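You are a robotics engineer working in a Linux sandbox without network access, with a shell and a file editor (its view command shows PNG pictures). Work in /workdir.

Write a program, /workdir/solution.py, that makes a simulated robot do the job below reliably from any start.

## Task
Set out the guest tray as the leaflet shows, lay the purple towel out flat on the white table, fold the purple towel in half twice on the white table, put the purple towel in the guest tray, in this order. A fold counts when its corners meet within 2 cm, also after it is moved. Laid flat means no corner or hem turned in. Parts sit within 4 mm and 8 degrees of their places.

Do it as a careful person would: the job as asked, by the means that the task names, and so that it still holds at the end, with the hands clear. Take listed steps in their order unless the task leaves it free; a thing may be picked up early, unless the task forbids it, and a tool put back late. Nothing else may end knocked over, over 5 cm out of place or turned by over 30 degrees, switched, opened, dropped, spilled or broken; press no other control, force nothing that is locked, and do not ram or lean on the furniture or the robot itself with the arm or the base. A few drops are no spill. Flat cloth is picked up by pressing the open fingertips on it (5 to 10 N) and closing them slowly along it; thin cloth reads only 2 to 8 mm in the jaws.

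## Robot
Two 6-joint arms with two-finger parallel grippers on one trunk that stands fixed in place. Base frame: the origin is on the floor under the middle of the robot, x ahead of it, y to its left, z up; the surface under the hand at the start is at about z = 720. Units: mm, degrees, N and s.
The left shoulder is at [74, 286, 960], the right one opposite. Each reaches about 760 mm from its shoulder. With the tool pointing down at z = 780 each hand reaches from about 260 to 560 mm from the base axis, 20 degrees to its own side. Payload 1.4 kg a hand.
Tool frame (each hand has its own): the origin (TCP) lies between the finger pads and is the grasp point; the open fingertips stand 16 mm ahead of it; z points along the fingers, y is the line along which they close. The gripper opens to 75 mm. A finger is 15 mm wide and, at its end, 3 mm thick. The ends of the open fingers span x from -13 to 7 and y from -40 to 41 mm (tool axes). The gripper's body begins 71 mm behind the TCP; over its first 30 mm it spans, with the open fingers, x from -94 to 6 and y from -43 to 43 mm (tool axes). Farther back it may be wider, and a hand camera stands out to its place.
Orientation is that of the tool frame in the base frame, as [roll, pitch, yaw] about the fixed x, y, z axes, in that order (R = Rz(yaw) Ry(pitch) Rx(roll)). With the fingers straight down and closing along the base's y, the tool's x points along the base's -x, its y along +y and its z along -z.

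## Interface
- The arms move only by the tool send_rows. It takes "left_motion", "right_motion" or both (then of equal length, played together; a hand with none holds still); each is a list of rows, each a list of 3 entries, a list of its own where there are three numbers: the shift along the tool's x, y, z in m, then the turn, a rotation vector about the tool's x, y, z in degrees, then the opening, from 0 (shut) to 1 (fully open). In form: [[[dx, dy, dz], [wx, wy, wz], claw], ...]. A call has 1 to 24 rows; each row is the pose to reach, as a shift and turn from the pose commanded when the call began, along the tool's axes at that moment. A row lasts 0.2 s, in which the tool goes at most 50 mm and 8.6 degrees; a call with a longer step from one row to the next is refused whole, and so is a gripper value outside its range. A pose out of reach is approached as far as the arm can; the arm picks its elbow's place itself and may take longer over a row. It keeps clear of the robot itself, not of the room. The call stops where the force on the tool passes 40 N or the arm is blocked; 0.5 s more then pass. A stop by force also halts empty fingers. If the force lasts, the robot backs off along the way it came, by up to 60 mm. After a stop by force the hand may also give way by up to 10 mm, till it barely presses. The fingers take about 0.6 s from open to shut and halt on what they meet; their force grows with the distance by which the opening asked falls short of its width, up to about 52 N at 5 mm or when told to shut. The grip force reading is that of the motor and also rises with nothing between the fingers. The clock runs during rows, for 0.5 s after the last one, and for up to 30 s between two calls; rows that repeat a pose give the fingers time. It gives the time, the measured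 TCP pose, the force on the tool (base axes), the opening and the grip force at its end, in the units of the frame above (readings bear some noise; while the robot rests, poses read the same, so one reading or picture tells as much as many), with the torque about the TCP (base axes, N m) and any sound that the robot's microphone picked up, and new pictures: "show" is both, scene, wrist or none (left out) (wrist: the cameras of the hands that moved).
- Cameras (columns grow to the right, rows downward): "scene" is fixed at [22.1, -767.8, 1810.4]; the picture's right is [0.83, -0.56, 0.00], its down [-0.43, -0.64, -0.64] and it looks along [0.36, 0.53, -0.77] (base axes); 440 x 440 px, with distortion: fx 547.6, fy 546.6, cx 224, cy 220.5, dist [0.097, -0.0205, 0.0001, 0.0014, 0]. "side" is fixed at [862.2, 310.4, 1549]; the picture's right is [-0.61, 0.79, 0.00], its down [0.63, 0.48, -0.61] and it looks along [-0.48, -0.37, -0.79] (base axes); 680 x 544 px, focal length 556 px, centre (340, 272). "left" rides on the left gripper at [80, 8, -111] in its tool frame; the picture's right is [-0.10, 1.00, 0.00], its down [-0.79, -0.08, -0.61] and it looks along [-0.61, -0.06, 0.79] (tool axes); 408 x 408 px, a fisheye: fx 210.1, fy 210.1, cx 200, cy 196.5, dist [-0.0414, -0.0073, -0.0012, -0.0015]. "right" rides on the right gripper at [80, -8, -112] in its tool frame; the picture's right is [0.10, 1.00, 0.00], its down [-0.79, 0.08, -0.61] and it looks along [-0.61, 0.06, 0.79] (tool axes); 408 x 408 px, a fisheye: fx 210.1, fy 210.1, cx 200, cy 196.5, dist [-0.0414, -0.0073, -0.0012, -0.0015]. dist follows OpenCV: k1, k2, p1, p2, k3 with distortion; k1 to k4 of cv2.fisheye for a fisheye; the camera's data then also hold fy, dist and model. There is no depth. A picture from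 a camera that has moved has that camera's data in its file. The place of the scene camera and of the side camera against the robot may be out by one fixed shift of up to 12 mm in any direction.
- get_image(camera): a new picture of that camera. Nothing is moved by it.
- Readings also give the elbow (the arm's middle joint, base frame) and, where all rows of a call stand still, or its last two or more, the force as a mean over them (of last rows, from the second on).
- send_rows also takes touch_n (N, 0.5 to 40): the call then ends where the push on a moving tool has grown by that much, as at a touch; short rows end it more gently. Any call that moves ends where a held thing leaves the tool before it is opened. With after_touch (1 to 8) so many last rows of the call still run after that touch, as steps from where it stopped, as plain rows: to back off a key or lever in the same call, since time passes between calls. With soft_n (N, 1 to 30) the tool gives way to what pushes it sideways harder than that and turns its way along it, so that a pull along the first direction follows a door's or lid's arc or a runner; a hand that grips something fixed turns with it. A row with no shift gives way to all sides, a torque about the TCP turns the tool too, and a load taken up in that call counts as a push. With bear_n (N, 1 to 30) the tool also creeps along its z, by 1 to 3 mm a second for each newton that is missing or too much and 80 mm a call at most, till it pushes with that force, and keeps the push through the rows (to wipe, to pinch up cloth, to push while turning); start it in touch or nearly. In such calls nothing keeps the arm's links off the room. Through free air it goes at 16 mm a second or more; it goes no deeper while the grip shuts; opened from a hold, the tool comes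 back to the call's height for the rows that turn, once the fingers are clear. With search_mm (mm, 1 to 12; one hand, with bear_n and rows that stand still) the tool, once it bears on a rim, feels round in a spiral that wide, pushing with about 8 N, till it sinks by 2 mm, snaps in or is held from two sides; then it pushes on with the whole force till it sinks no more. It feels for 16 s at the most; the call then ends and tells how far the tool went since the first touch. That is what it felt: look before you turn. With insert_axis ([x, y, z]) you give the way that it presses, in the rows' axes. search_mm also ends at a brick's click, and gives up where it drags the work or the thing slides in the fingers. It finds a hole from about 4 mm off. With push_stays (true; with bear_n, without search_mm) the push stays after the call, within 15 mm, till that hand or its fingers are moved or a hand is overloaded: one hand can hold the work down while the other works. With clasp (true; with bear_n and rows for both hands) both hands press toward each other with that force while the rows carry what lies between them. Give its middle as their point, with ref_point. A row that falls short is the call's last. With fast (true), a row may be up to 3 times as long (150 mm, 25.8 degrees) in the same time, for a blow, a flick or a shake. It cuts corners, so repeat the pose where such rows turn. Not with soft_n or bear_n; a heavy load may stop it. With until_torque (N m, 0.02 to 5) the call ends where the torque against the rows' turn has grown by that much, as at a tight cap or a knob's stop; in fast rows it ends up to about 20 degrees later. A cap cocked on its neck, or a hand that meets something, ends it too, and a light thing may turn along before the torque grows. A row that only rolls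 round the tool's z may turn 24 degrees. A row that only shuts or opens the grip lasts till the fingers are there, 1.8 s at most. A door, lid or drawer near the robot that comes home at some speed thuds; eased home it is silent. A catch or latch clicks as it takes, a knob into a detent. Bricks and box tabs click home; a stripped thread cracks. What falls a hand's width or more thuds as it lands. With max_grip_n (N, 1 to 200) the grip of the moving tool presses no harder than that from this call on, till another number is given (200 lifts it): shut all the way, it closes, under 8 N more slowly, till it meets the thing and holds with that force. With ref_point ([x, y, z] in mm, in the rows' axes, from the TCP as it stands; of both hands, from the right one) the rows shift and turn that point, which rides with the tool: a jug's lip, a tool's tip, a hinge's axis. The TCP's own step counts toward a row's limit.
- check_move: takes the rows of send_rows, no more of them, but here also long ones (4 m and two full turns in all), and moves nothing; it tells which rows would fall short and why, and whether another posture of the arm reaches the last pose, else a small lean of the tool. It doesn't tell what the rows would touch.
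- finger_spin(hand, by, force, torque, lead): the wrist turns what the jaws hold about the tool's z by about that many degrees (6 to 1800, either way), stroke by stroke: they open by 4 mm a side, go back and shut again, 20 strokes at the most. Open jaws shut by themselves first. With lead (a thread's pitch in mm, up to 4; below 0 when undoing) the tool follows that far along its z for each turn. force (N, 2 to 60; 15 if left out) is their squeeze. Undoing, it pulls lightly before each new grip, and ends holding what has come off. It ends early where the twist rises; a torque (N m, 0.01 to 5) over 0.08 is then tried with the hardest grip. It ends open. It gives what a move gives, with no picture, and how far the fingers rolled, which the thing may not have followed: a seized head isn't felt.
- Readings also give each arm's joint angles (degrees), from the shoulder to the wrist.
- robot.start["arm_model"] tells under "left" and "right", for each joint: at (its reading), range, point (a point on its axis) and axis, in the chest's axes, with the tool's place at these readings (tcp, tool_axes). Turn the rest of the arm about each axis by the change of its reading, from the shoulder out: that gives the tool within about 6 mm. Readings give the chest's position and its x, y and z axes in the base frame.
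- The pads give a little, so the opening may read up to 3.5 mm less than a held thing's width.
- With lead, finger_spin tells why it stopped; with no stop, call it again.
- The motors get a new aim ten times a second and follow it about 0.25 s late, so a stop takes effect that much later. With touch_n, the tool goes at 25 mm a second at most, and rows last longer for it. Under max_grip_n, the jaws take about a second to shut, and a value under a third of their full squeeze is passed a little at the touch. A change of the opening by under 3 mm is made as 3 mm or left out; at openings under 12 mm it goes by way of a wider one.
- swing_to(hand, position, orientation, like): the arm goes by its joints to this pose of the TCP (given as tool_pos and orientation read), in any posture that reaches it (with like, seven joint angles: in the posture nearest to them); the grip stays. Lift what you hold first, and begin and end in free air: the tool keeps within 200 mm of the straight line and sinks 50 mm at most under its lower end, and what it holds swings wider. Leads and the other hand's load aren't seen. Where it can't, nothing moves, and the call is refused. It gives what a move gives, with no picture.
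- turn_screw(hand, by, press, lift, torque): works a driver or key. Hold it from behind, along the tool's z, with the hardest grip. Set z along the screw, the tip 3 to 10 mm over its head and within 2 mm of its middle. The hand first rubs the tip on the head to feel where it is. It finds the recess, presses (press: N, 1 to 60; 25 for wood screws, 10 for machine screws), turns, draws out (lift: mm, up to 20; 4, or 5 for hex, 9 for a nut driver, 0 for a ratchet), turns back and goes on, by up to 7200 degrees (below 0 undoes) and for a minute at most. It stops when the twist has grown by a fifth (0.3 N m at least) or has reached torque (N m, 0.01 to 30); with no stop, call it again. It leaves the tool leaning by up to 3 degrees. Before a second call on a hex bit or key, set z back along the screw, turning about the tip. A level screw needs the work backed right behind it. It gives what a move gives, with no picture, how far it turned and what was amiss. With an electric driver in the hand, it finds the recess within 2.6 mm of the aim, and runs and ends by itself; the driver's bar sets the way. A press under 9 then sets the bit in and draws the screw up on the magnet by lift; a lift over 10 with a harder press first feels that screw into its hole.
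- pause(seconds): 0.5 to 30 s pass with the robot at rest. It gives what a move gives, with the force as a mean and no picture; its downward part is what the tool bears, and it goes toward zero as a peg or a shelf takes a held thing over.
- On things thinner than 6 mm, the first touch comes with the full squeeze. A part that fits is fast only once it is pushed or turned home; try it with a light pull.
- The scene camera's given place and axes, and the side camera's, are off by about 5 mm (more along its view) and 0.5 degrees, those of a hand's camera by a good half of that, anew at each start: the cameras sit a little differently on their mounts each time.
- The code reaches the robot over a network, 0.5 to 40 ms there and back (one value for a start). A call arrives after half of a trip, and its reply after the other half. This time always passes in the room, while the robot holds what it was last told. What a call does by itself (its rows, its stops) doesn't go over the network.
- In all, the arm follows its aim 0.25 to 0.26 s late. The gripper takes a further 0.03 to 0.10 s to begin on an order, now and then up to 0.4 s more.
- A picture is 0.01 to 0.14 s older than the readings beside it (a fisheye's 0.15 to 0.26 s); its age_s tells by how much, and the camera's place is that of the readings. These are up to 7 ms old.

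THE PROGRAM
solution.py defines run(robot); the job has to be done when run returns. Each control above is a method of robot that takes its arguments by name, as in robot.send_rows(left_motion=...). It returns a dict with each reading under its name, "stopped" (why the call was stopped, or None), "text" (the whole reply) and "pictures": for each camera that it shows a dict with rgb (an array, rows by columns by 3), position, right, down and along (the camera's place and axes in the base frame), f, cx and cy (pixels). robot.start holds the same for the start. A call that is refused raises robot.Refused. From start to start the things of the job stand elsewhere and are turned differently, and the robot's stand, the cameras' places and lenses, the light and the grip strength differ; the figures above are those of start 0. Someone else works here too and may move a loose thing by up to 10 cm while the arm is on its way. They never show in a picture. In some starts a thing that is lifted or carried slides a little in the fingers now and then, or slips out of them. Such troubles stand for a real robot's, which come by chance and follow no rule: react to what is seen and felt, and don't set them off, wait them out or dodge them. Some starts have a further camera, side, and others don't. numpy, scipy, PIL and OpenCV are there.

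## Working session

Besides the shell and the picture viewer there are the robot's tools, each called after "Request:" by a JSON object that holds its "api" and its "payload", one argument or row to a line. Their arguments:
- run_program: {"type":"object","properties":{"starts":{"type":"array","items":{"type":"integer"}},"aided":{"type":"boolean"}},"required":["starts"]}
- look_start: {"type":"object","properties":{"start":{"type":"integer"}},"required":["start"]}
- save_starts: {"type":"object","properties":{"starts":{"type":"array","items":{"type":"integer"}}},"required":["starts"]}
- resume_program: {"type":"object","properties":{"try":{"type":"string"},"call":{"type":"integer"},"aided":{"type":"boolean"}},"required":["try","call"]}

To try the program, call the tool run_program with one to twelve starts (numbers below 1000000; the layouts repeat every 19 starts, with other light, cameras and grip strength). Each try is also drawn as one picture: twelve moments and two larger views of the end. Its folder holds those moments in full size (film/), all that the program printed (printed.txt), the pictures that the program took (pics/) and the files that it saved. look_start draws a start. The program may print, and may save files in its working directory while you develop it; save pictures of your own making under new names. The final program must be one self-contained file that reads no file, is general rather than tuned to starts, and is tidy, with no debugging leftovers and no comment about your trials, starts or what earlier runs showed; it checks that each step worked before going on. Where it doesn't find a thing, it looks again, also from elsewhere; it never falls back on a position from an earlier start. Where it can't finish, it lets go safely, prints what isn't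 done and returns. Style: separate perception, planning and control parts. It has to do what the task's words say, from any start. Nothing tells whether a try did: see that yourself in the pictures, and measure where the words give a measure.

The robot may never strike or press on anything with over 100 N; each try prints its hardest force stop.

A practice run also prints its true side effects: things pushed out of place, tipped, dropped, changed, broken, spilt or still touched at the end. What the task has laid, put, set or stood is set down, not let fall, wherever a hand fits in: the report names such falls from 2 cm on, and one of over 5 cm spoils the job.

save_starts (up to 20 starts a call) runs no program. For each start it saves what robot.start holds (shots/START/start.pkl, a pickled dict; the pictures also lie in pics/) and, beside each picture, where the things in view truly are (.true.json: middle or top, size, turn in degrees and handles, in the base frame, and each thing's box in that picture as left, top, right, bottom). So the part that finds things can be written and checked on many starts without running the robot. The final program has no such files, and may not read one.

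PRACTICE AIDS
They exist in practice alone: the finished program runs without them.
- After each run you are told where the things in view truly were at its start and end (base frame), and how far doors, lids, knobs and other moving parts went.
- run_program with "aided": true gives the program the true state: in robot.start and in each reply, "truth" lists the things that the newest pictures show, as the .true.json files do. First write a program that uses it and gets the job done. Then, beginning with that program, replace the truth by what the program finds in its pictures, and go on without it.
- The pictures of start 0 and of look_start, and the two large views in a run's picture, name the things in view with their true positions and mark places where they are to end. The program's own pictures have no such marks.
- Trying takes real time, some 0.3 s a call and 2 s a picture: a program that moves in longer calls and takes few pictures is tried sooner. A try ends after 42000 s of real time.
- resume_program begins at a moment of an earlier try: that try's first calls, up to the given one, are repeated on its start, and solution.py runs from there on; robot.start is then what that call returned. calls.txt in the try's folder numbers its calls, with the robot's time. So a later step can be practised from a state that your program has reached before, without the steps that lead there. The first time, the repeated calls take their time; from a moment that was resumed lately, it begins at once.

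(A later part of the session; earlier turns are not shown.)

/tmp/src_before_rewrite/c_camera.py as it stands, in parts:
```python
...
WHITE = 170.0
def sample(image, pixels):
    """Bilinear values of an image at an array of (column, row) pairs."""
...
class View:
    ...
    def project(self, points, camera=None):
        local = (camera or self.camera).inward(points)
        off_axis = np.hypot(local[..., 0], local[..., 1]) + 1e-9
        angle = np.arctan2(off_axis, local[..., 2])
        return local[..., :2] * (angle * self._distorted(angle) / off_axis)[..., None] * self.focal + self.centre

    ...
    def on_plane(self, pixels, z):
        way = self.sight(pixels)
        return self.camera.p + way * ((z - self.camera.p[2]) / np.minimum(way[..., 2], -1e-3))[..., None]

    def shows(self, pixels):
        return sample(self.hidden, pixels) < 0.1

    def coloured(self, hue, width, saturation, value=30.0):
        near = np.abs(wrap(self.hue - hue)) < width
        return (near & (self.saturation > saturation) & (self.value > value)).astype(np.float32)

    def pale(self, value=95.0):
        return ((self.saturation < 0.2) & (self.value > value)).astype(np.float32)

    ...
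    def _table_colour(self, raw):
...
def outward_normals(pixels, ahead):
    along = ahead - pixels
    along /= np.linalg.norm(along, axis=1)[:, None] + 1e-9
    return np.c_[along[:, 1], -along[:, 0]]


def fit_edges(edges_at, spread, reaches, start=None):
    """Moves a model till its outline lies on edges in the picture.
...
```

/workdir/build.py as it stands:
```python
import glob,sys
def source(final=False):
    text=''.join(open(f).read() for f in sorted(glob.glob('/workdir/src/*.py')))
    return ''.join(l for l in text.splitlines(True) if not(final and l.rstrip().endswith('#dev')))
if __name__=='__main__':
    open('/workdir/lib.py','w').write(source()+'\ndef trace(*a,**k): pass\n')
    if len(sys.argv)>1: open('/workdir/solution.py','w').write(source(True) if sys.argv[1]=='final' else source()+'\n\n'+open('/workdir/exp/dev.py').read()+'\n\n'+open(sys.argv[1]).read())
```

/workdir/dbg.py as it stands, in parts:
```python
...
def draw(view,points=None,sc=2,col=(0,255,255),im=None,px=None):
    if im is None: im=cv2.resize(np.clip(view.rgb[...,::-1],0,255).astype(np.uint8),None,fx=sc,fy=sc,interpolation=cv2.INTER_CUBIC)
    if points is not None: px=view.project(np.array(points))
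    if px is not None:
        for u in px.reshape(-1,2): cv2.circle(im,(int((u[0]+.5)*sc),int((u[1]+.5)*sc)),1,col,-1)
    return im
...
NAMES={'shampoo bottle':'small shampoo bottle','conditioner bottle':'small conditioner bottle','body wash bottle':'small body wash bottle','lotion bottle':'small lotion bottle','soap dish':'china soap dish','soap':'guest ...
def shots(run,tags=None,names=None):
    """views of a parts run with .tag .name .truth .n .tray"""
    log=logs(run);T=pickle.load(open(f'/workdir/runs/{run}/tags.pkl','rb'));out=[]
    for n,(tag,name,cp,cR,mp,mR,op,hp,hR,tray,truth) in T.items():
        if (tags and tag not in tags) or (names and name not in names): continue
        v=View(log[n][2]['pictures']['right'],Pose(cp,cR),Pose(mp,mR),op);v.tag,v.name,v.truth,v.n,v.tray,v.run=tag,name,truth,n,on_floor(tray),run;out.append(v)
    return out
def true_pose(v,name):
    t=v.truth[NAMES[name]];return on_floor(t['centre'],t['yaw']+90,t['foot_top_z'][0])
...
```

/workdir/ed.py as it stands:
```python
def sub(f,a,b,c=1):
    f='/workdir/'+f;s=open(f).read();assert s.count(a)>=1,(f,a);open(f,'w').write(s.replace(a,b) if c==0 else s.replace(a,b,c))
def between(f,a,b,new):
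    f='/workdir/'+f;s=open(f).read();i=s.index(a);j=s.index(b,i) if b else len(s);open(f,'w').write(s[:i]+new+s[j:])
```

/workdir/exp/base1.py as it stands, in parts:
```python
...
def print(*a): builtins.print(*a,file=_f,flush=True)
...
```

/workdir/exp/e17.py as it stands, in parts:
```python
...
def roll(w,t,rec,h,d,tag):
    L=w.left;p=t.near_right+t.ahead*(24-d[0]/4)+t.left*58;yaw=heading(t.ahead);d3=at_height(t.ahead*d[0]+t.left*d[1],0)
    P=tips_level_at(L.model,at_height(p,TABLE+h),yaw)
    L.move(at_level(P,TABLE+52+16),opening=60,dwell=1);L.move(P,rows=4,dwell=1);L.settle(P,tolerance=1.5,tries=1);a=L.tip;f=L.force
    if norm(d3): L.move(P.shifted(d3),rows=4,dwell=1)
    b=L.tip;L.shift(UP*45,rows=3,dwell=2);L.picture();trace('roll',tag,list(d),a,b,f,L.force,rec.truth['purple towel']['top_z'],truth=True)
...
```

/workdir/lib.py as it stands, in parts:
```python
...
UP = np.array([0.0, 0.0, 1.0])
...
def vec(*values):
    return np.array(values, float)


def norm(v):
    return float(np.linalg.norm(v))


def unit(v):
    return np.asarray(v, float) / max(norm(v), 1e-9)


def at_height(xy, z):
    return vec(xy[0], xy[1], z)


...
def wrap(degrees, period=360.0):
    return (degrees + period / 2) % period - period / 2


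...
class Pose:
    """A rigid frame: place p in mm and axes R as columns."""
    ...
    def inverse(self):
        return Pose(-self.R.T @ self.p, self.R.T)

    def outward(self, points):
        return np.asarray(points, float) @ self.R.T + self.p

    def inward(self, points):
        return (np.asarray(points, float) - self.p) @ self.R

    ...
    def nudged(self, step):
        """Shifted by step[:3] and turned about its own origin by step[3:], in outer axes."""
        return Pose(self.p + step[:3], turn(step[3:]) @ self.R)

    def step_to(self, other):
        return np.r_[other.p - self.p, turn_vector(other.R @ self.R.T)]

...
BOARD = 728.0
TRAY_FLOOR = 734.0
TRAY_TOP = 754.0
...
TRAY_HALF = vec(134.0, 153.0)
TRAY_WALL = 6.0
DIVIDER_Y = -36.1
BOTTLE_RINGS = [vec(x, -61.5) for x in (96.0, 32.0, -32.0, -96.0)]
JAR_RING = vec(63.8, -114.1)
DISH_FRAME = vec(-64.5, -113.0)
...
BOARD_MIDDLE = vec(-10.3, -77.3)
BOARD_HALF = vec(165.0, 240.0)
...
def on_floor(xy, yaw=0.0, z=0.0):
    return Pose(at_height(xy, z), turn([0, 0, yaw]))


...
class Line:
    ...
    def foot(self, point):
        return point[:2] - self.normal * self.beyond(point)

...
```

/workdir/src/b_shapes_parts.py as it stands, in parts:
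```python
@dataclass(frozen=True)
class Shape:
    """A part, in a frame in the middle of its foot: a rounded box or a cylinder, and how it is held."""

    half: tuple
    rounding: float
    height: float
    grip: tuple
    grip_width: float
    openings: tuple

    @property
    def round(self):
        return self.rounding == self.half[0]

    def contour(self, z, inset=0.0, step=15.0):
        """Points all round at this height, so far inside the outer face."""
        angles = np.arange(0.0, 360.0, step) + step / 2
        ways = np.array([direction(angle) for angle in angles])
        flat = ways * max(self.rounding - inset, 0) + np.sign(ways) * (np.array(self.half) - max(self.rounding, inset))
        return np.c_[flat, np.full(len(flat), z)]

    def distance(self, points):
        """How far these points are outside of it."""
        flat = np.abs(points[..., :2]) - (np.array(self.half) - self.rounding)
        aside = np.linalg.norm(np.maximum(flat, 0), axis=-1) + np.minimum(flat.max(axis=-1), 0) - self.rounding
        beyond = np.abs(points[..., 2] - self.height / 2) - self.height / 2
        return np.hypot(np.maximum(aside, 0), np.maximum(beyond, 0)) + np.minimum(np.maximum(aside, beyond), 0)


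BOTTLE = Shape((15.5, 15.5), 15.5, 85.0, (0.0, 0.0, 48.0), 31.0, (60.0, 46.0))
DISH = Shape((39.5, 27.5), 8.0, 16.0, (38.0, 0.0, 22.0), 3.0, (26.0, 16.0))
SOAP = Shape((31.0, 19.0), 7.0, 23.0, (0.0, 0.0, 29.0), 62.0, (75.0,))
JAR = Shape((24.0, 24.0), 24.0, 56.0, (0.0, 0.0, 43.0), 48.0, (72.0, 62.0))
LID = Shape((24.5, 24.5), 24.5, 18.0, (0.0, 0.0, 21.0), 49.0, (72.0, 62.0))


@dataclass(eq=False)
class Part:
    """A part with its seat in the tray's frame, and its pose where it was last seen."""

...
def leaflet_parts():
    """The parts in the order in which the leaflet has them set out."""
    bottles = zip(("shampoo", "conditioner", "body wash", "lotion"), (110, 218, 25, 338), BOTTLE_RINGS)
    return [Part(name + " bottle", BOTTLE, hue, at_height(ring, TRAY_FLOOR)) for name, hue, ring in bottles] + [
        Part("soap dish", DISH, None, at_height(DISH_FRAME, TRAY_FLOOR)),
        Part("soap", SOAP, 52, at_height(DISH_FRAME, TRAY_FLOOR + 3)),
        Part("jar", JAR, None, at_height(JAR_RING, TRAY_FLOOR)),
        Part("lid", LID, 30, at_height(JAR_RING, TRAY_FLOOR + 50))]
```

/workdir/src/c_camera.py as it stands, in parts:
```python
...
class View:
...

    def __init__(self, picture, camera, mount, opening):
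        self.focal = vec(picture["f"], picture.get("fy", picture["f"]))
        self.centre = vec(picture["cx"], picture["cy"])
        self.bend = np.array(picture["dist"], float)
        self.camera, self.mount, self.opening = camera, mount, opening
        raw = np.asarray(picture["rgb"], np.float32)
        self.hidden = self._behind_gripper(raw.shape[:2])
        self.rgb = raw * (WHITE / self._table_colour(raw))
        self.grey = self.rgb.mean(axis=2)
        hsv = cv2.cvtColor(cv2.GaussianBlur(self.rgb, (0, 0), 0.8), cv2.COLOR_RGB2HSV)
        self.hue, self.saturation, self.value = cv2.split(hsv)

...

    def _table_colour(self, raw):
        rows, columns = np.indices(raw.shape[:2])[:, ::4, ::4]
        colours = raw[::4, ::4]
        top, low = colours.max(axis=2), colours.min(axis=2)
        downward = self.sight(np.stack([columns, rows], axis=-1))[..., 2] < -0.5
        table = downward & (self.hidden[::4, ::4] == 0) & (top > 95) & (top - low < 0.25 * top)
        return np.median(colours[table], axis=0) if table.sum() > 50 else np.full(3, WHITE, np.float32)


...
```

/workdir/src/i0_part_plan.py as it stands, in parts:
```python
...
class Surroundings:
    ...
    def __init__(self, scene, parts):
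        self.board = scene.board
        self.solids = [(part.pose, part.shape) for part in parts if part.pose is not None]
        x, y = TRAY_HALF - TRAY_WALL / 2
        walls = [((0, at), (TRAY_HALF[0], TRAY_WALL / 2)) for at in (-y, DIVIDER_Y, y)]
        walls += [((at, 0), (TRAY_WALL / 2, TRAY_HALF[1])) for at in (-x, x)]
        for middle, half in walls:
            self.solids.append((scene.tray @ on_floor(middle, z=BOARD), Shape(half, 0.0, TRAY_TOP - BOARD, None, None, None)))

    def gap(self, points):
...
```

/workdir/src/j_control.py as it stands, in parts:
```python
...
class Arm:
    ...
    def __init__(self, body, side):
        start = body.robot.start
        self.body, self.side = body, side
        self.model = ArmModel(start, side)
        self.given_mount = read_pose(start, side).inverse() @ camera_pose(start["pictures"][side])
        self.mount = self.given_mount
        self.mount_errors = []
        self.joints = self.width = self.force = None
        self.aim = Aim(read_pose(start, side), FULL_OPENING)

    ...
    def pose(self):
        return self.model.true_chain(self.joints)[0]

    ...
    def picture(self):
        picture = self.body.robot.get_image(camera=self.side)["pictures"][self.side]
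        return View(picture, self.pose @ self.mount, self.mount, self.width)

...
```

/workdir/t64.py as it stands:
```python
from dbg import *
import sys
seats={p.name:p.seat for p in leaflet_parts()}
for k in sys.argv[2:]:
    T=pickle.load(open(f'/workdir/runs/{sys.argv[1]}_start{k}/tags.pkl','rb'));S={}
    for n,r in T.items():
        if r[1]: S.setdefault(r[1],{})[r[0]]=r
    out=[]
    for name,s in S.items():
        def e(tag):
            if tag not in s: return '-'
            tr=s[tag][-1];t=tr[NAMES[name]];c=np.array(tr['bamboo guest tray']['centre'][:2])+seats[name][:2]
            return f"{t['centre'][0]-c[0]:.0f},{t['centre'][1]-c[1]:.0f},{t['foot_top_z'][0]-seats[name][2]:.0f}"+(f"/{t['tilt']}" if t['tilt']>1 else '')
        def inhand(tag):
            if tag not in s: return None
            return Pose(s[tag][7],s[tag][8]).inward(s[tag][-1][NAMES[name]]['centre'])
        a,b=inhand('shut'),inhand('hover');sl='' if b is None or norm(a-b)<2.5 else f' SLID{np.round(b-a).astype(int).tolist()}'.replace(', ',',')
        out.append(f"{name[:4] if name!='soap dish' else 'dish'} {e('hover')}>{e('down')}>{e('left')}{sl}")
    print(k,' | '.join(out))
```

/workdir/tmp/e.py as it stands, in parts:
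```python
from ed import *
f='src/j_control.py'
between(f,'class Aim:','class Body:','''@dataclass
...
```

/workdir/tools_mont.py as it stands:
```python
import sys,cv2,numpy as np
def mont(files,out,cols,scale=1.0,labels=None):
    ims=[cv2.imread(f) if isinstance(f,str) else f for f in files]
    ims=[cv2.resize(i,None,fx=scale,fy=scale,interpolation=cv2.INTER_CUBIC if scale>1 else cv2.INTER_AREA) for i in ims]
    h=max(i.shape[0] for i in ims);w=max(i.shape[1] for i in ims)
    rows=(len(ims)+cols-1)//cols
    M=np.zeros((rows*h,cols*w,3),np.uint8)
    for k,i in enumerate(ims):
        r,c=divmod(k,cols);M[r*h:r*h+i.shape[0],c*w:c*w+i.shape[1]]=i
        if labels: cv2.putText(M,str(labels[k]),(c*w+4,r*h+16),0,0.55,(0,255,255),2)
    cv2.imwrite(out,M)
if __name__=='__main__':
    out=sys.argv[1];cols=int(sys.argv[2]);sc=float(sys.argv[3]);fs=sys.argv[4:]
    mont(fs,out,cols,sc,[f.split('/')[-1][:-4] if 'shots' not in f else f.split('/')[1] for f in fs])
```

View /workdir/tmp/a.png

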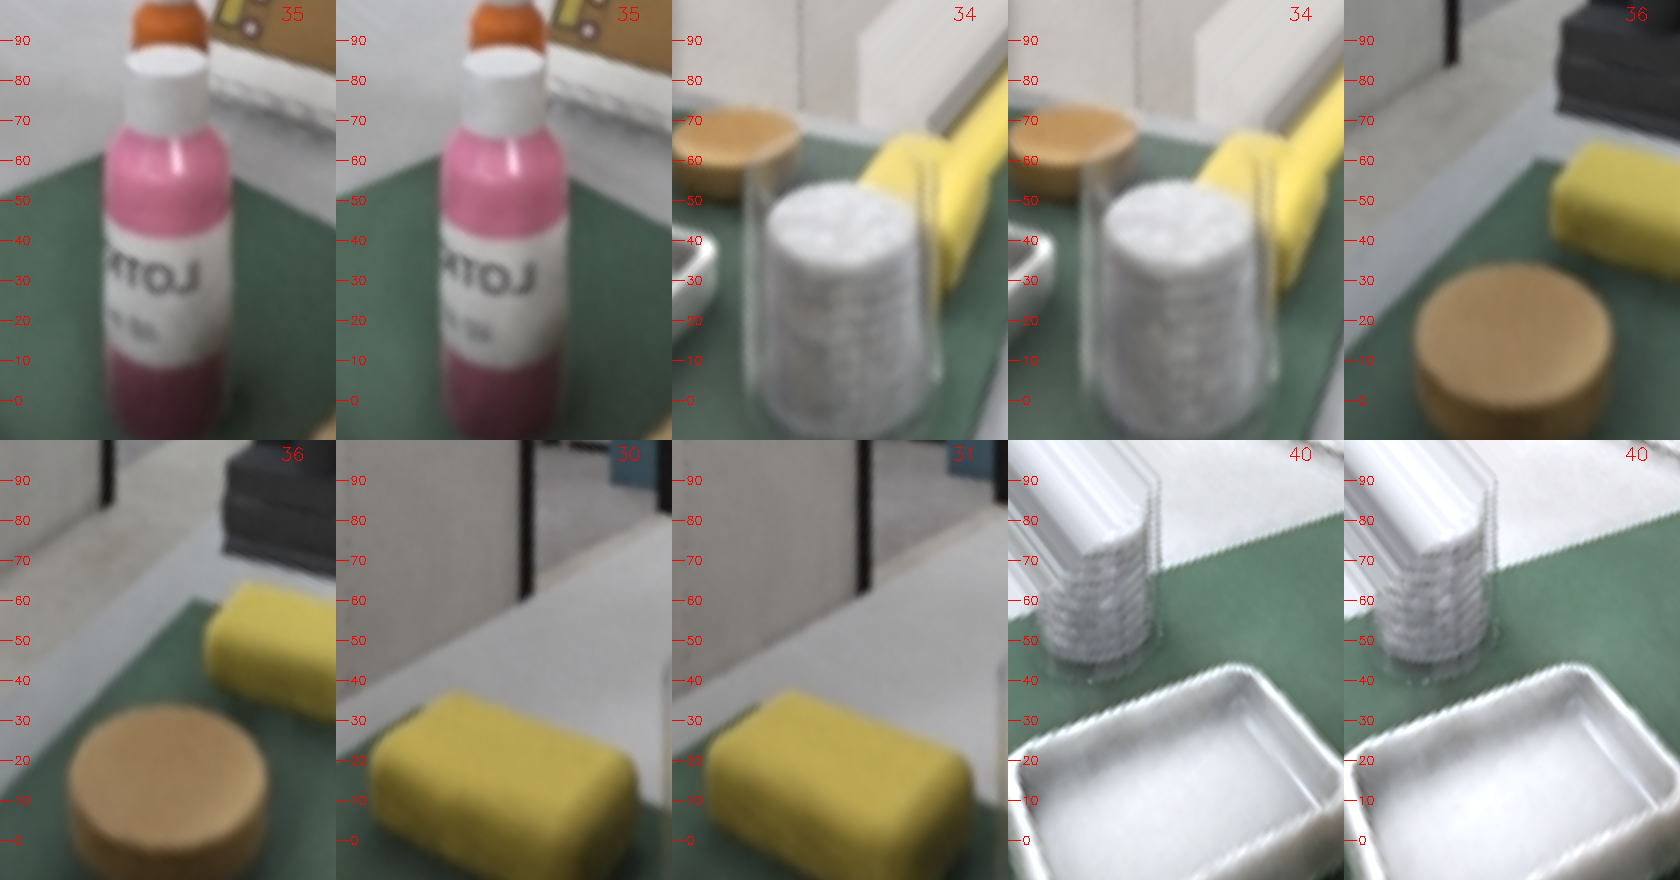

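```bash
cd /workdir
python - <<'E'
from ed import *
f='src/b_shapes_parts.py'
between(f,'@dataclass(frozen=True)\nclass Shape','@dataclass(eq=False)','''@dataclass(frozen=True)
class Solid:
    """A box with rounded upright edges, or a cylinder, in a frame in the middle of its foot."""

    half: tuple
    rounding: float
    height: float

    @property
    def round(self):
        return self.rounding == self.half[0]

    def contour(self, z, inset=0.0, step=10.0):
        """Points all round at this height, so far inside the outer face."""
        angles = np.radians(np.arange(step / 2, 360.0, step))
        ways = np.c_[np.cos(angles), np.sin(angles)]
        flat = ways * max(self.rounding - inset, 0) + np.sign(ways) * (np.array(self.half) - max(self.rounding, inset))
        return np.c_[flat, np.full(len(flat), z)]

    def distance(self, points):
        """How far these points are outside of it."""
        flat = np.abs(points[..., :2]) - (np.array(self.half) - self.rounding)
        aside = np.linalg.norm(np.maximum(flat, 0), axis=-1) + np.minimum(flat.max(axis=-1), 0) - self.rounding
        beyond = np.abs(points[..., 2] - self.height / 2) - self.height / 2
        return np.hypot(np.maximum(aside, 0), np.maximum(beyond, 0)) + np.minimum(np.maximum(aside, beyond), 0)


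@dataclass(frozen=True)
class Shape(Solid):
    """A kind of part: its convex pieces as (paint, (height, inset) of their contours), and how it is held."""

    pieces: tuple
    grip: tuple
    grip_width: float
    openings: tuple


BOTTLE = Shape((15.5, 15.5), 15.5, 85.0,
               (("colour", ((0, 1.5), (2, 0), (18, 0))), ("white", ((18, 0), (48, 0))),
                ("colour", ((48, 0), (61, 0), (66, 1.5), (70, 5))), ("white", ((70, 5), (85, 5)))),
               (0.0, 0.0, 46.0), 31.0, (60.0, 46.0))
DISH = Shape((39.5, 27.5), 8.0, 16.0, (("white", ((0, 2), (2, 0), (16, 0))),), (37.5, 0.0, 22.0), 4.0, (26.0, 16.0))
SOAP = Shape((31.0, 19.0), 6.0, 23.0, (("colour", ((0, 4), (4, 0), (19, 0), (22, 1.5), (23, 4))),), (0.0, 0.0, 30.5), 62.0, (75.0, 69.0))
JAR = Shape((24.0, 24.0), 24.0, 56.0, (("white", ((4, 5), (45, 5))),), (0.0, 0.0, 43.0), 48.0, (72.0, 62.0))
LID = Shape((24.5, 24.5), 24.5, 18.0, (("colour", ((7, 0), (17, 0), (18, 1))),), (0.0, 0.0, 21.0), 49.0, (72.0, 62.0))


''')
sub(f,'TRAY_FLOOR + 3)','TRAY_FLOOR + 5)');sub(f,'TRAY_FLOOR + 50)','TRAY_FLOOR + 49)')
f='src/c_camera.py'
sub(f,'def __init__(self, picture, camera, mount, opening):','def __init__(self, picture, camera, mount, opening, whites):')
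sub(f,'self.rgb = raw * (WHITE / self._table_colour(raw))','self.rgb = raw * (WHITE / self._table_colour(raw, whites))')
sub(f,'    def _table_colour(self, raw):\n','    def _table_colour(self, raw, whites):\n        """As bright as in this picture, and of the hue that it has had in most; `whites` gathers them."""\n')
sub(f,'        return np.median(colours[table], axis=0) if table.sum() > 50 else np.full(3, WHITE, np.float32)','''        if table.sum() > 50:
            whites.append(np.median(colours[table], axis=0))
        if not whites:
            return np.full(3, WHITE, np.float32)
        return (np.median([white / white.mean() for white in whites], axis=0) * whites[-1].mean()).astype(np.float32)''')
f='src/j_control.py'
sub(f,'self.mount, self.mount, self.width)','self.mount, self.mount, self.width, self.whites)')
sub(f,'self.mount_errors = []','self.mount_errors, self.whites = [], []')
sub('dbg.py',"Pose(mp,mR),op);v.tag","Pose(mp,mR),op,W);v.tag")
sub('dbg.py',"'rb'));out=[]\n    for n,(tag","'rb'));out=[];W=[]\n    for n,(tag")
sub('src/i0_part_plan.py','''        self.solids = [(part.pose, part.shape) for part in parts if part.pose is not None]
        x, y = TRAY_HALF - TRAY_WALL / 2
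        walls = [((0, at), (TRAY_HALF[0], TRAY_WALL / 2)) for at in (-y, DIVIDER_Y, y)]
        walls += [((at, 0), (TRAY_WALL / 2, TRAY_HALF[1])) for at in (-x, x)]
        for middle, half in walls:
            self.solids.append((scene.tray @ on_floor(middle, z=BOARD), Shape(half, 0.0, TRAY_TOP - BOARD, None, None, None)))
''','''        self.solids = standing_solids(scene.tray, parts)
''')
E
cat > src/e_parts.py <<'E'


# =============================================================================
# Perception: the parts
# =============================================================================

STANDING = vec(12.0, 12.0, 0.05, 0.05, 0.05, 12.0)
RESTING = vec(6.0, 6.0, 3.0, 6.0, 6.0, 8.0)
IN_FINGERS = vec(4.0, 0.4, 1.5, 0.5, 3.0, 0.5)


def standing_solids(tray, parts):
    """(pose, solid) of the tray's walls and of those parts whose place is known."""
    x, y = TRAY_HALF - TRAY_WALL / 2
    walls = [((0, at), (TRAY_HALF[0], TRAY_WALL / 2)) for at in (-y, DIVIDER_Y, y)]
    walls += [((at, 0), (TRAY_WALL / 2, TRAY_HALF[1])) for at in (-x, x)]
    return ([(tray @ on_floor(middle, z=BOARD), Solid(half, 0.0, TRAY_TOP - BOARD)) for middle, half in walls]
            + [(part.pose, part.shape) for part in parts if part.pose is not None])


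def silhouette(shape, eye, spacing):
    """Points on the outlines of a shape's pieces as they are seen from `eye`, their directions, and their paints."""
    along = unit(UP * shape.height / 2 - eye)
    right = unit(np.cross(along, [0.3, 0.9, 0.1]))
    axes = np.array([right, np.cross(along, right), along]).T

    def flat(points):
        local = (points - eye) @ axes
        return local[:, :2] / np.maximum(local[:, 2:], 5.0)

    outline, in_front = [], []
    for paint, contours in sorted(shape.pieces, key=lambda piece: abs(np.mean(piece[1], axis=0)[0] - eye[2])):
        corners = np.vstack([shape.contour(z, inset) for z, inset in contours])
        corners = corners[cv2.convexHull(flat(corners).astype(np.float32), returnPoints=False)[:, 0]]
        sides = np.roll(corners, -1, axis=0) - corners
        hull = flat(corners)
        hull_sides = np.roll(hull, -1, axis=0) - hull
        lengths = np.linalg.norm(hull_sides, axis=1) + 1e-12
        marks = np.arange(0.0, lengths.sum(), spacing)
        index = np.searchsorted(np.cumsum(lengths), marks, side="right")
        points = corners[index] + sides[index] * (1 - (np.cumsum(lengths)[index] - marks) / lengths[index])[:, None]
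        shown = np.ones(len(points), bool)
        for normals, offsets in in_front:
            shown &= (flat(points) @ normals.T - offsets).max(axis=1) > spacing / 2
        normals = np.c_[hull_sides[:, 1], -hull_sides[:, 0]] / lengths[:, None]
        in_front.append((normals, np.sum(normals * hull, axis=1)))
        outline += [(point, unit(side), paint) for point, side in zip(points[shown], sides[index][shown])]
    return [np.array(column) for column in zip(*outline)]


@dataclass
class Sighting:
    pose: Pose
    agreeing: int
    share: float

    @property
    def merit(self):
        return self.agreeing * (self.share - 0.3)


class PartSight:
    """Finds parts in one picture, by laying their outlines on the edges of their paints."""

    def __init__(self, view, scene, parts):
        self.view, self.scene, self.parts = view, scene, parts
        self.whiteness = view.rgb.min(axis=2)
        self.pale = view.pale(62.0)

    def colour(self, part):
        """How much of a part's colour each pixel has, and which pixels are of that colour."""
        way = np.cos(np.radians(part.hue - vec(0, 120, 240))).astype(np.float32)
        return self.view.rgb @ way, self.view.coloured(part.hue, *part.hue_range)

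    def blocked(self, points, part):
        """Which of these points lie behind another part or a wall of the tray."""
        ways = self.view.camera.p - points
        rays = points[:, None] + ways[:, None] / np.linalg.norm(ways, axis=1)[:, None, None] * np.arange(3.0, 130, 7)[:, None]
        solids = standing_solids(self.scene.tray, [other for other in self.parts if other is not part])
        return np.any([solid.distance(pose.inward(rays)).min(axis=1) < 1.0 for pose, solid in solids], axis=0)

    def fit(self, part, pose, spread, reaches, frame=None):
        """The pose near the given one that the picture shows; `spread` is how far it may be off, in that frame."""
        view, shape = self.view, part.shape
        frame = frame or Pose(pose.outward(UP * shape.height / 2))
        local = frame.inverse() @ pose
        paints = {"white": (self.whiteness, self.pale)}
        if part.hue is not None:
            paints["colour"] = self.colour(part)

        def moved(values):
            return frame @ Pose().nudged(values) @ local

        def edges_at(values):
            now = moved(values)
            points, ways, painted = silhouette(shape, now.inward(view.camera.p), 2.0 / view.focal[0])
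            pixels = view.project(now.outward(points))
            normals = outward_normals(pixels, view.project(now.outward(points + 0.3 * ways)))
            in_sight = view.shows(pixels) & view.shows(pixels + 2 * normals) & ~self.blocked(now.outward(points), part)

            def rate(spots):
                rating = np.zeros(spots.shape[:2])
                for paint, (amount, mask) in paints.items():
                    own = painted == paint
                    at, out = spots[own], normals[own, None]
                    inside, outside = sample(amount, at - 2.2 * out), sample(amount, at + 2.2 * out)
                    apart = (sample(mask, at + 2.2 * out) < 0.5) | (outside < 0.72 * inside)
                    step = sample(amount, at - 0.9 * out) - sample(amount, at + 0.9 * out)
                    rating[own] = (step - 5) * (sample(mask, at - 2.2 * out) > 0.5) * apart
                return rating

            return lambda v: view.project(moved(v).outward(points)), normals, in_sight, rate

        fit = fit_edges(edges_at, spread, reaches)
        return Sighting(moved(fit.values), fit.agreeing, fit.share)

    def candidates(self, part, z, count):
        """Places at this height where the picture shows a spot of the part's paint and size."""
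        view, cell = self.view, 3.0
        flat = np.stack(np.meshgrid(np.arange(-240.0, 215, cell), np.arange(-350.0, 260, cell), indexing="ij"), axis=-1)
        grid = self.scene.board.outward(np.dstack([flat, np.full(flat.shape[:2], z)]))
        pixels = view.project(grid)
        evidence = sample(self.pale if part.hue is None else self.colour(part)[1], pixels) * view.shows(pixels)
        if part.hue is None:
            evidence *= np.all(np.abs(self.scene.board.inward(view.on_plane(pixels, BOARD))[..., :2]) < BOARD_HALF - 4, axis=-1)
        elif part.shape is LID:
            evidence *= np.any(np.abs(self.scene.tray.inward(view.on_plane(pixels, TRAY_TOP - 8))[..., :2]) > TRAY_HALF + 8, axis=-1)
        blur = min(part.shape.half) / cell * 0.55
        spots = cv2.GaussianBlur(evidence, (0, 0), blur) - 0.5 * cv2.GaussianBlur(evidence, (0, 0), 2.5 * blur)
        peaks = np.argwhere((spots == ndimage.maximum_filter(spots, 9)) & (spots > 0.12))
        return [grid[i, j] for i, j in sorted(peaks, key=lambda peak: -spots[tuple(peak)])[:count]]

    def search(self, part):
        """The best sighting of a part that stands anywhere on the board; None if there is no good one."""
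        shape = part.shape
        yaws = (0.0,) if shape.round else np.arange(0.0, 180.0, 22.5)
        sightings = [self.fit(part, on_floor(place, yaw, BOARD), STANDING, (10, 7, 5, 3, 2))
                     for place in self.candidates(part, BOARD + 0.7 * shape.height, 4) for yaw in yaws]
        return max(sightings, key=lambda sighting: sighting.merit, default=None)
E
python - <<'E'
from ed import *
f='src/b_shapes_parts.py'
between(f,'@dataclass(eq=False)',None,'''@dataclass(eq=False)
class Part:
    """A part with its seat in the tray's frame, and its pose where it was last seen.

    `hue_range` is how far its colour may be from `hue`, and its least saturation.
    """

    name: str
    shape: Shape
    seat: np.ndarray
    hue: float = None
    hue_range: tuple = None
    pose: Pose = None


def leaflet_parts():
    """The parts in the order in which the leaflet has them set out."""
    rings = [at_height(ring, TRAY_FLOOR) for ring in BOTTLE_RINGS]
    return [Part("shampoo bottle", BOTTLE, rings[0], 110, (24, 0.4)),
            Part("conditioner bottle", BOTTLE, rings[1], 218, (24, 0.35)),
            Part("body wash bottle", BOTTLE, rings[2], 22, (10, 0.62)),
            Part("lotion bottle", BOTTLE, rings[3], 338, (22, 0.25)),
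            Part("soap dish", DISH, at_height(DISH_FRAME, TRAY_FLOOR)),
            Part("soap", SOAP, at_height(DISH_FRAME, TRAY_FLOOR + 5), 53, (9, 0.4)),
            Part("jar", JAR, at_height(JAR_RING, TRAY_FLOOR)),
            Part("lid", LID, at_height(JAR_RING, TRAY_FLOOR + 49), 32, (12, 0.3))]


''')
E
python build.py; cat > t67.py <<'E'
from dbg import *
import sys
# colour statistics of the paints
S={}
for k in(0,1,3,7,8,9,11,14,15,17):
    for v in shots(f'026_start{k}',('survey','near'))[:9]:
        for p in leaflet_parts():
            t=v.truth[NAMES[p.name]]
            if p.hue is None or t['tilt']>2: continue
            P=true_pose(v,p.name);d=unit((v.camera.p-P.p)*vec(1,1,0))
            pt=P.p+(UP*54+d*15.5 if p.shape is BOTTLE else UP*p.shape.height);px=v.project(pt[None])
            if v.shows(px)[0] and norm(pt-v.camera.p)<350: S.setdefault(p.name,[]).append([sample(a,px)[0] for a in(v.hue,v.saturation*100,v.value)])
        for nm,q in(('bamboo',v.tray.p+vec(0,-100,734)),('board',v.tray.p+vec(-150,-100,728))):
            px=v.project(q[None])
            if v.shows(px)[0]: S.setdefault(nm,[]).append([sample(a,px)[0] for a in(v.hue,v.saturation*100,v.value)])
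for k,a in S.items(): print(k,len(a),np.percentile(a,[8,50,92],axis=0).T.round().astype(int).tolist())
E
python t67.py
```

```text
shampoo bottle 43 [[100, 106, 108], [35, 45, 58], [85, 106, 122]]
body wash bottle 62 [[23, 24, 26], [52, 71, 84], [118, 144, 169]]
lotion bottle 69 [[341, 343, 348], [25, 34, 40], [128, 154, 173]]
soap 47 [[49, 50, 50], [52, 55, 59], [158, 191, 208]]
lid 45 [[32, 33, 34], [33, 47, 52], [133, 145, 169]]
bamboo 65 [[33, 36, 37], [33, 42, 45], [145, 161, 183]]
board 33 [[33, 141, 147], [18, 20, 64], [64, 71, 84]]
conditioner bottle 55 [[217, 218, 219], [48, 58, 66], [98, 110, 130]]
```

```bash
cd /workdir && sed -i 's/110, (24, 0.4)/106, (20, 0.28)/; s/218, (24, 0.35)/218, (24, 0.28)/; s/22, (10, 0.62)/20, (8, 0.42)/; s/338, (22, 0.25)/343, (22, 0.2)/; s/53, (9, 0.4)/52, (8, 0.35)/; s/32, (12, 0.3))/35, (8, 0.22))/' src/b_shapes_parts.py && python build.py && cat >> dbg.py <<'E'
class Sc:
    def __init__(s,v): s.tray=v.tray;s.board=v.tray@on_floor(BOARD_MIDDLE)
def true_parts(v):
    parts=leaflet_parts()
    for p in parts: p.pose=true_pose(v,p.name)
    return parts
def outline(v,part,pose,im=None,col=(0,255,255),sc=2):
    return draw(v,pose.outward(silhouette(part.shape,pose.inward(v.camera.p),3/210)[0]),sc=sc,im=im,col=col)
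E
cat > t68.py <<'E'
from dbg import *
import sys,time
for k in sys.argv[1:]:
    for v in shots(f'026_start{k}',('survey',))[:3]:
        parts=leaflet_parts();ps=PartSight(v,Sc(v),parts);out=[];t0=time.time()
        for i in(0,1,2,3,5,7,4,6):
            p=parts[i];s=ps.search(p);T=true_pose(v,p.name)
            if s is None: out.append('   -none-    ');continue
            e=norm(s.pose.p-T.p);out.append(f"{'' if e<4 else '!'}{e:.0f}{'' if p.shape.round else '/%.0f'%wrap(s.pose.yaw-T.yaw,180)} {s.agreeing} {s.share:.2f}".rjust(13))
            if s.share>.5 and s.agreeing>20: p.pose=s.pose
        print(k.rjust(2),'|'.join(out),round(time.time()-t0))
E
python t68.py 0 1 3 7 8 9 11 14 15 17
```

```text
 0     1 70 0.82|    1 48 0.61|    1 44 0.75|    1 73 0.87|  1/0 62 0.95|    0 52 1.00|!30/1 37 0.44|    2 23 0.48 1
 0     0 65 0.75|    0 54 0.60|    1 51 0.57|    0 66 0.77|!16/-89 16 0.67|   -none-    |  0/0 79 1.00|   !79 9 0.32 1
 0     2 27 0.77|    2 55 0.65|    2 49 0.62|    1 77 0.87|  2/1 53 0.93|    2 52 0.96|!126/-70 0 0.00|  !131 4 0.15 1
 1     1 51 0.80|    2 52 0.68|    2 52 0.67|    1 74 0.87| 1/-0 65 1.00|    1 52 1.00| 0/-1 83 1.00|    2 30 0.62 1
 1     0 47 0.55|    0 64 0.75|    1 47 0.55|    0 54 0.77| 1/-0 39 1.00|   !23 1 0.04|!26/1 36 0.43|    1 18 0.38 1
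 1    -none-    |    2 59 0.72|    2 52 0.67|    1 69 0.75| 2/-1 55 0.98|    2 52 0.98|!28/-1 29 0.33|  !121 7 0.64 1
 3     2 75 0.86|    2 54 0.68|    2 45 0.64|    1 70 0.83|  1/0 66 1.00|    1 53 1.00| 1/-0 83 1.00|    2 27 0.56 1
 3     1 70 0.78|    1 60 0.67|    1 68 0.78|    0 67 0.78|!13/-85 16 0.70|   -none-    | 0/-0 80 1.00|    0 26 0.52 1
 3     2 41 0.91|    2 51 0.60|    2 50 0.63|    1 82 0.89|  2/1 55 0.95|    2 54 1.00|  2/0 79 0.90|    2 24 0.48 1
 7     1 45 0.65|    2 45 0.56|    2 62 0.78|    1 64 0.74|  1/0 65 0.98|    0 52 0.98|!30/0 33 0.38|    2 25 0.51 1
 7     0 42 0.48|    0 50 0.57|    1 55 0.62|    0 56 0.70|  2/0 30 0.94| !364 13 0.32|!22/-0 33 0.43|    1 18 0.37 1
 7    !42 3 0.05|    1 47 0.55|    2 59 0.74|    1 72 0.77|  1/1 52 0.90|    1 52 0.95|!31/-0 29 0.32|  !135 6 0.25 1
 8     1 74 0.85|    2 51 0.64|    2 44 0.75|    1 72 0.84| 1/-1 58 0.89|    1 53 1.00|!31/-1 31 0.36|    2 23 0.48 1
 8     1 67 0.80|    0 65 0.76|    1 60 0.70|    0 61 0.79| 0/-1 42 0.69| !366 16 0.40|!27/-1 38 0.47|   !8 16 0.33 1
 8     3 31 0.82|    2 54 0.64|    3 55 0.69|    2 76 0.84|  3/1 51 0.93|    2 53 0.98|  2/1 72 0.83|  !86 12 0.33 1
 9     1 74 0.87|    2 50 0.64|    2 40 0.69|    1 69 0.81| 1/-0 62 0.95|    0 52 1.00| 1/-0 83 1.00|    1 27 0.56 1
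 9     0 66 0.73|    1 69 0.75|    1 53 0.59|    0 67 0.77|  3/6 20 0.77| !399 10 0.28| 0/-0 65 1.00|  !124 6 0.35 1
 9     2 39 0.91|    2 61 0.72|    2 55 0.69|    1 76 0.84| 1/-1 50 0.82|    2 54 1.00| 1/-0 70 0.80|  !81 12 0.38 1
11     1 49 0.75|    2 54 0.68|    1 74 0.84|    1 75 0.87|  1/0 64 0.96|    0 54 1.00|  0/0 83 0.98|    2 25 0.51 1
11     1 52 0.58|    1 61 0.69|    0 64 0.78|    0 60 0.73|  3/1 23 0.79|   -none-    |!12/-0 40 0.50|    1 16 0.33 1
11    -none-    |    2 58 0.67|    2 58 0.81|    1 80 0.86| 3/-1 57 0.97|    2 55 1.00|!146/-2 0 0.00|  !139 4 0.17 1
14     1 69 0.80|    1 67 0.83|    2 23 0.74|    0 69 0.81| 1/-0 66 1.00|    1 53 1.00| 0/-0 83 1.00|    2 26 0.54 1
14     1 66 0.79|    1 71 0.82|    1 47 0.61|    0 57 0.72|  2/2 44 0.83|  !311 7 0.16|!28/-1 35 0.41|    1 24 0.50 1
14     3 40 0.89|    3 43 0.52|    3 19 0.70|    1 77 0.86|  3/1 61 1.00|    2 54 1.00|!147/43 0 0.00|    1 20 0.41 1
15     1 73 0.87|    1 63 0.82|    2 36 0.60|    1 62 0.74|  1/1 65 1.00|    0 52 1.00|!30/1 32 0.38|    2 22 0.47 1
15     1 66 0.74|    1 67 0.74|    2 53 0.60|    0 62 0.75|!14/-86 16 0.80| !404 10 0.28| 0/-0 73 1.00|   !80 8 0.36 1
15     2 25 0.57|    2 61 0.72|    3 38 0.72|    2 78 0.86|  2/1 54 0.95|    2 53 1.00|!17/-89 33 0.38|   !95 9 0.43 1
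17     1 67 0.81|    1 34 0.44|    1 36 0.59|    0 65 0.78|  1/1 62 0.97|    1 52 1.00| 0/-0 82 1.00|    2 24 0.51 1
17     0 58 0.68|    0 47 0.54|    0 59 0.69|    0 58 0.73| 1/-0 43 0.75|   -none-    |!13/-0 39 0.48|  !126 5 0.28 1
17     3 23 0.79|    2 45 0.54|    2 50 0.60|    1 71 0.80| 2/-2 46 0.84|    2 52 0.96|!27/1 35 0.40|  !137 2 0.09 1
```

```bash
cd /workdir && python - <<'E'
from ed import *
sub('src/e_parts.py','self.pale = view.pale(62.0)','self.pale = ((view.saturation < np.interp(view.value, (70, 130), (0.09, 0.17))) & (view.value > 62)).astype(np.float32)')
E
python build.py; python t68.py 0 1 3 7 8 9 11 14 15 17 | cut -d'|' -f7,8 | paste - - -; cat > t69.py <<'E'
from dbg import *
import sys
ims=[]
V=shots('026_start'+sys.argv[1])
for name in('conditioner bottle','soap dish','soap','jar','lid'):
    for tag in('near','lifted','hover','left'):
        v=[v for v in V if v.name==name and v.tag==tag][-1];parts=true_parts(v);p=[p for p in parts if p.name==name][0];ps=PartSight(v,Sc(v),parts)
        held=tag in('lifted','hover')
        s=ps.fit(p,p.pose,IN_FINGERS if held else STANDING,(5,3,2,2),v.hand if held else None);c=v.project(p.pose.outward(UP*p.shape.height/2)[None])[0].astype(int).clip(70,338)*3
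        im=outline(v,p,s.pose,sc=3)[c[1]-190:c[1]+190,c[0]-200:c[0]+200].copy();cv2.putText(im,f'{s.agreeing} {s.share:.2f} {p.pose.step_to(s.pose).round(1)}',(2,14),0,.42,(0,0,255));ims.append(im)
cv2.imwrite('tmp/a.png',grid(ims,4))
E
python t69.py 11
```

```text
 0/-0 81 0.98|    2 26 0.54 1	 0/-0 79 1.00|  !78 12 0.38 1	  2/0 73 0.85|    0 27 0.55 1
 0/-1 83 1.00|    2 31 0.65 1	  0/0 86 1.00|  !78 12 0.40 1	  2/0 73 0.86|    0 22 0.45 1
 1/-0 83 1.00|    2 27 0.56 1	 0/-0 80 1.00|    0 27 0.54 1	 2/-0 78 0.89|    2 24 0.48 1
 0/-1 84 1.00|    2 30 0.61 1	 0/-0 88 1.00|  !10 18 0.37 1	  2/0 83 0.94|    1 20 0.40 1
 1/-0 82 0.98|    2 25 0.52 1	  0/0 87 1.00|  !78 14 0.47 1	  2/0 71 0.82|    1 24 0.49 1
 1/-0 83 1.00|    1 27 0.56 1	 0/-0 66 1.00|  !124 5 0.28 1	  1/0 70 0.80|   !8 20 0.41 1
  0/0 83 0.98|    2 25 0.51 1	 0/-0 89 1.00|  !78 12 0.38 1	 2/-1 67 0.76|    1 25 0.50 1
 0/-0 83 1.00|    2 25 0.52 1	 1/-0 86 1.00|  !78 12 0.39 1	  2/1 66 0.77|    2 17 0.35 1
 0/-0 81 0.99|    2 21 0.45 1	 0/-0 73 1.00|  !10 18 0.36 1	  2/0 71 0.83|    2 26 0.53 1
 0/-0 82 1.00|    2 28 0.60 1	 0/-0 87 1.00|  !91 14 0.45 1	 2/-0 80 0.93|  !12 14 0.29 1
```

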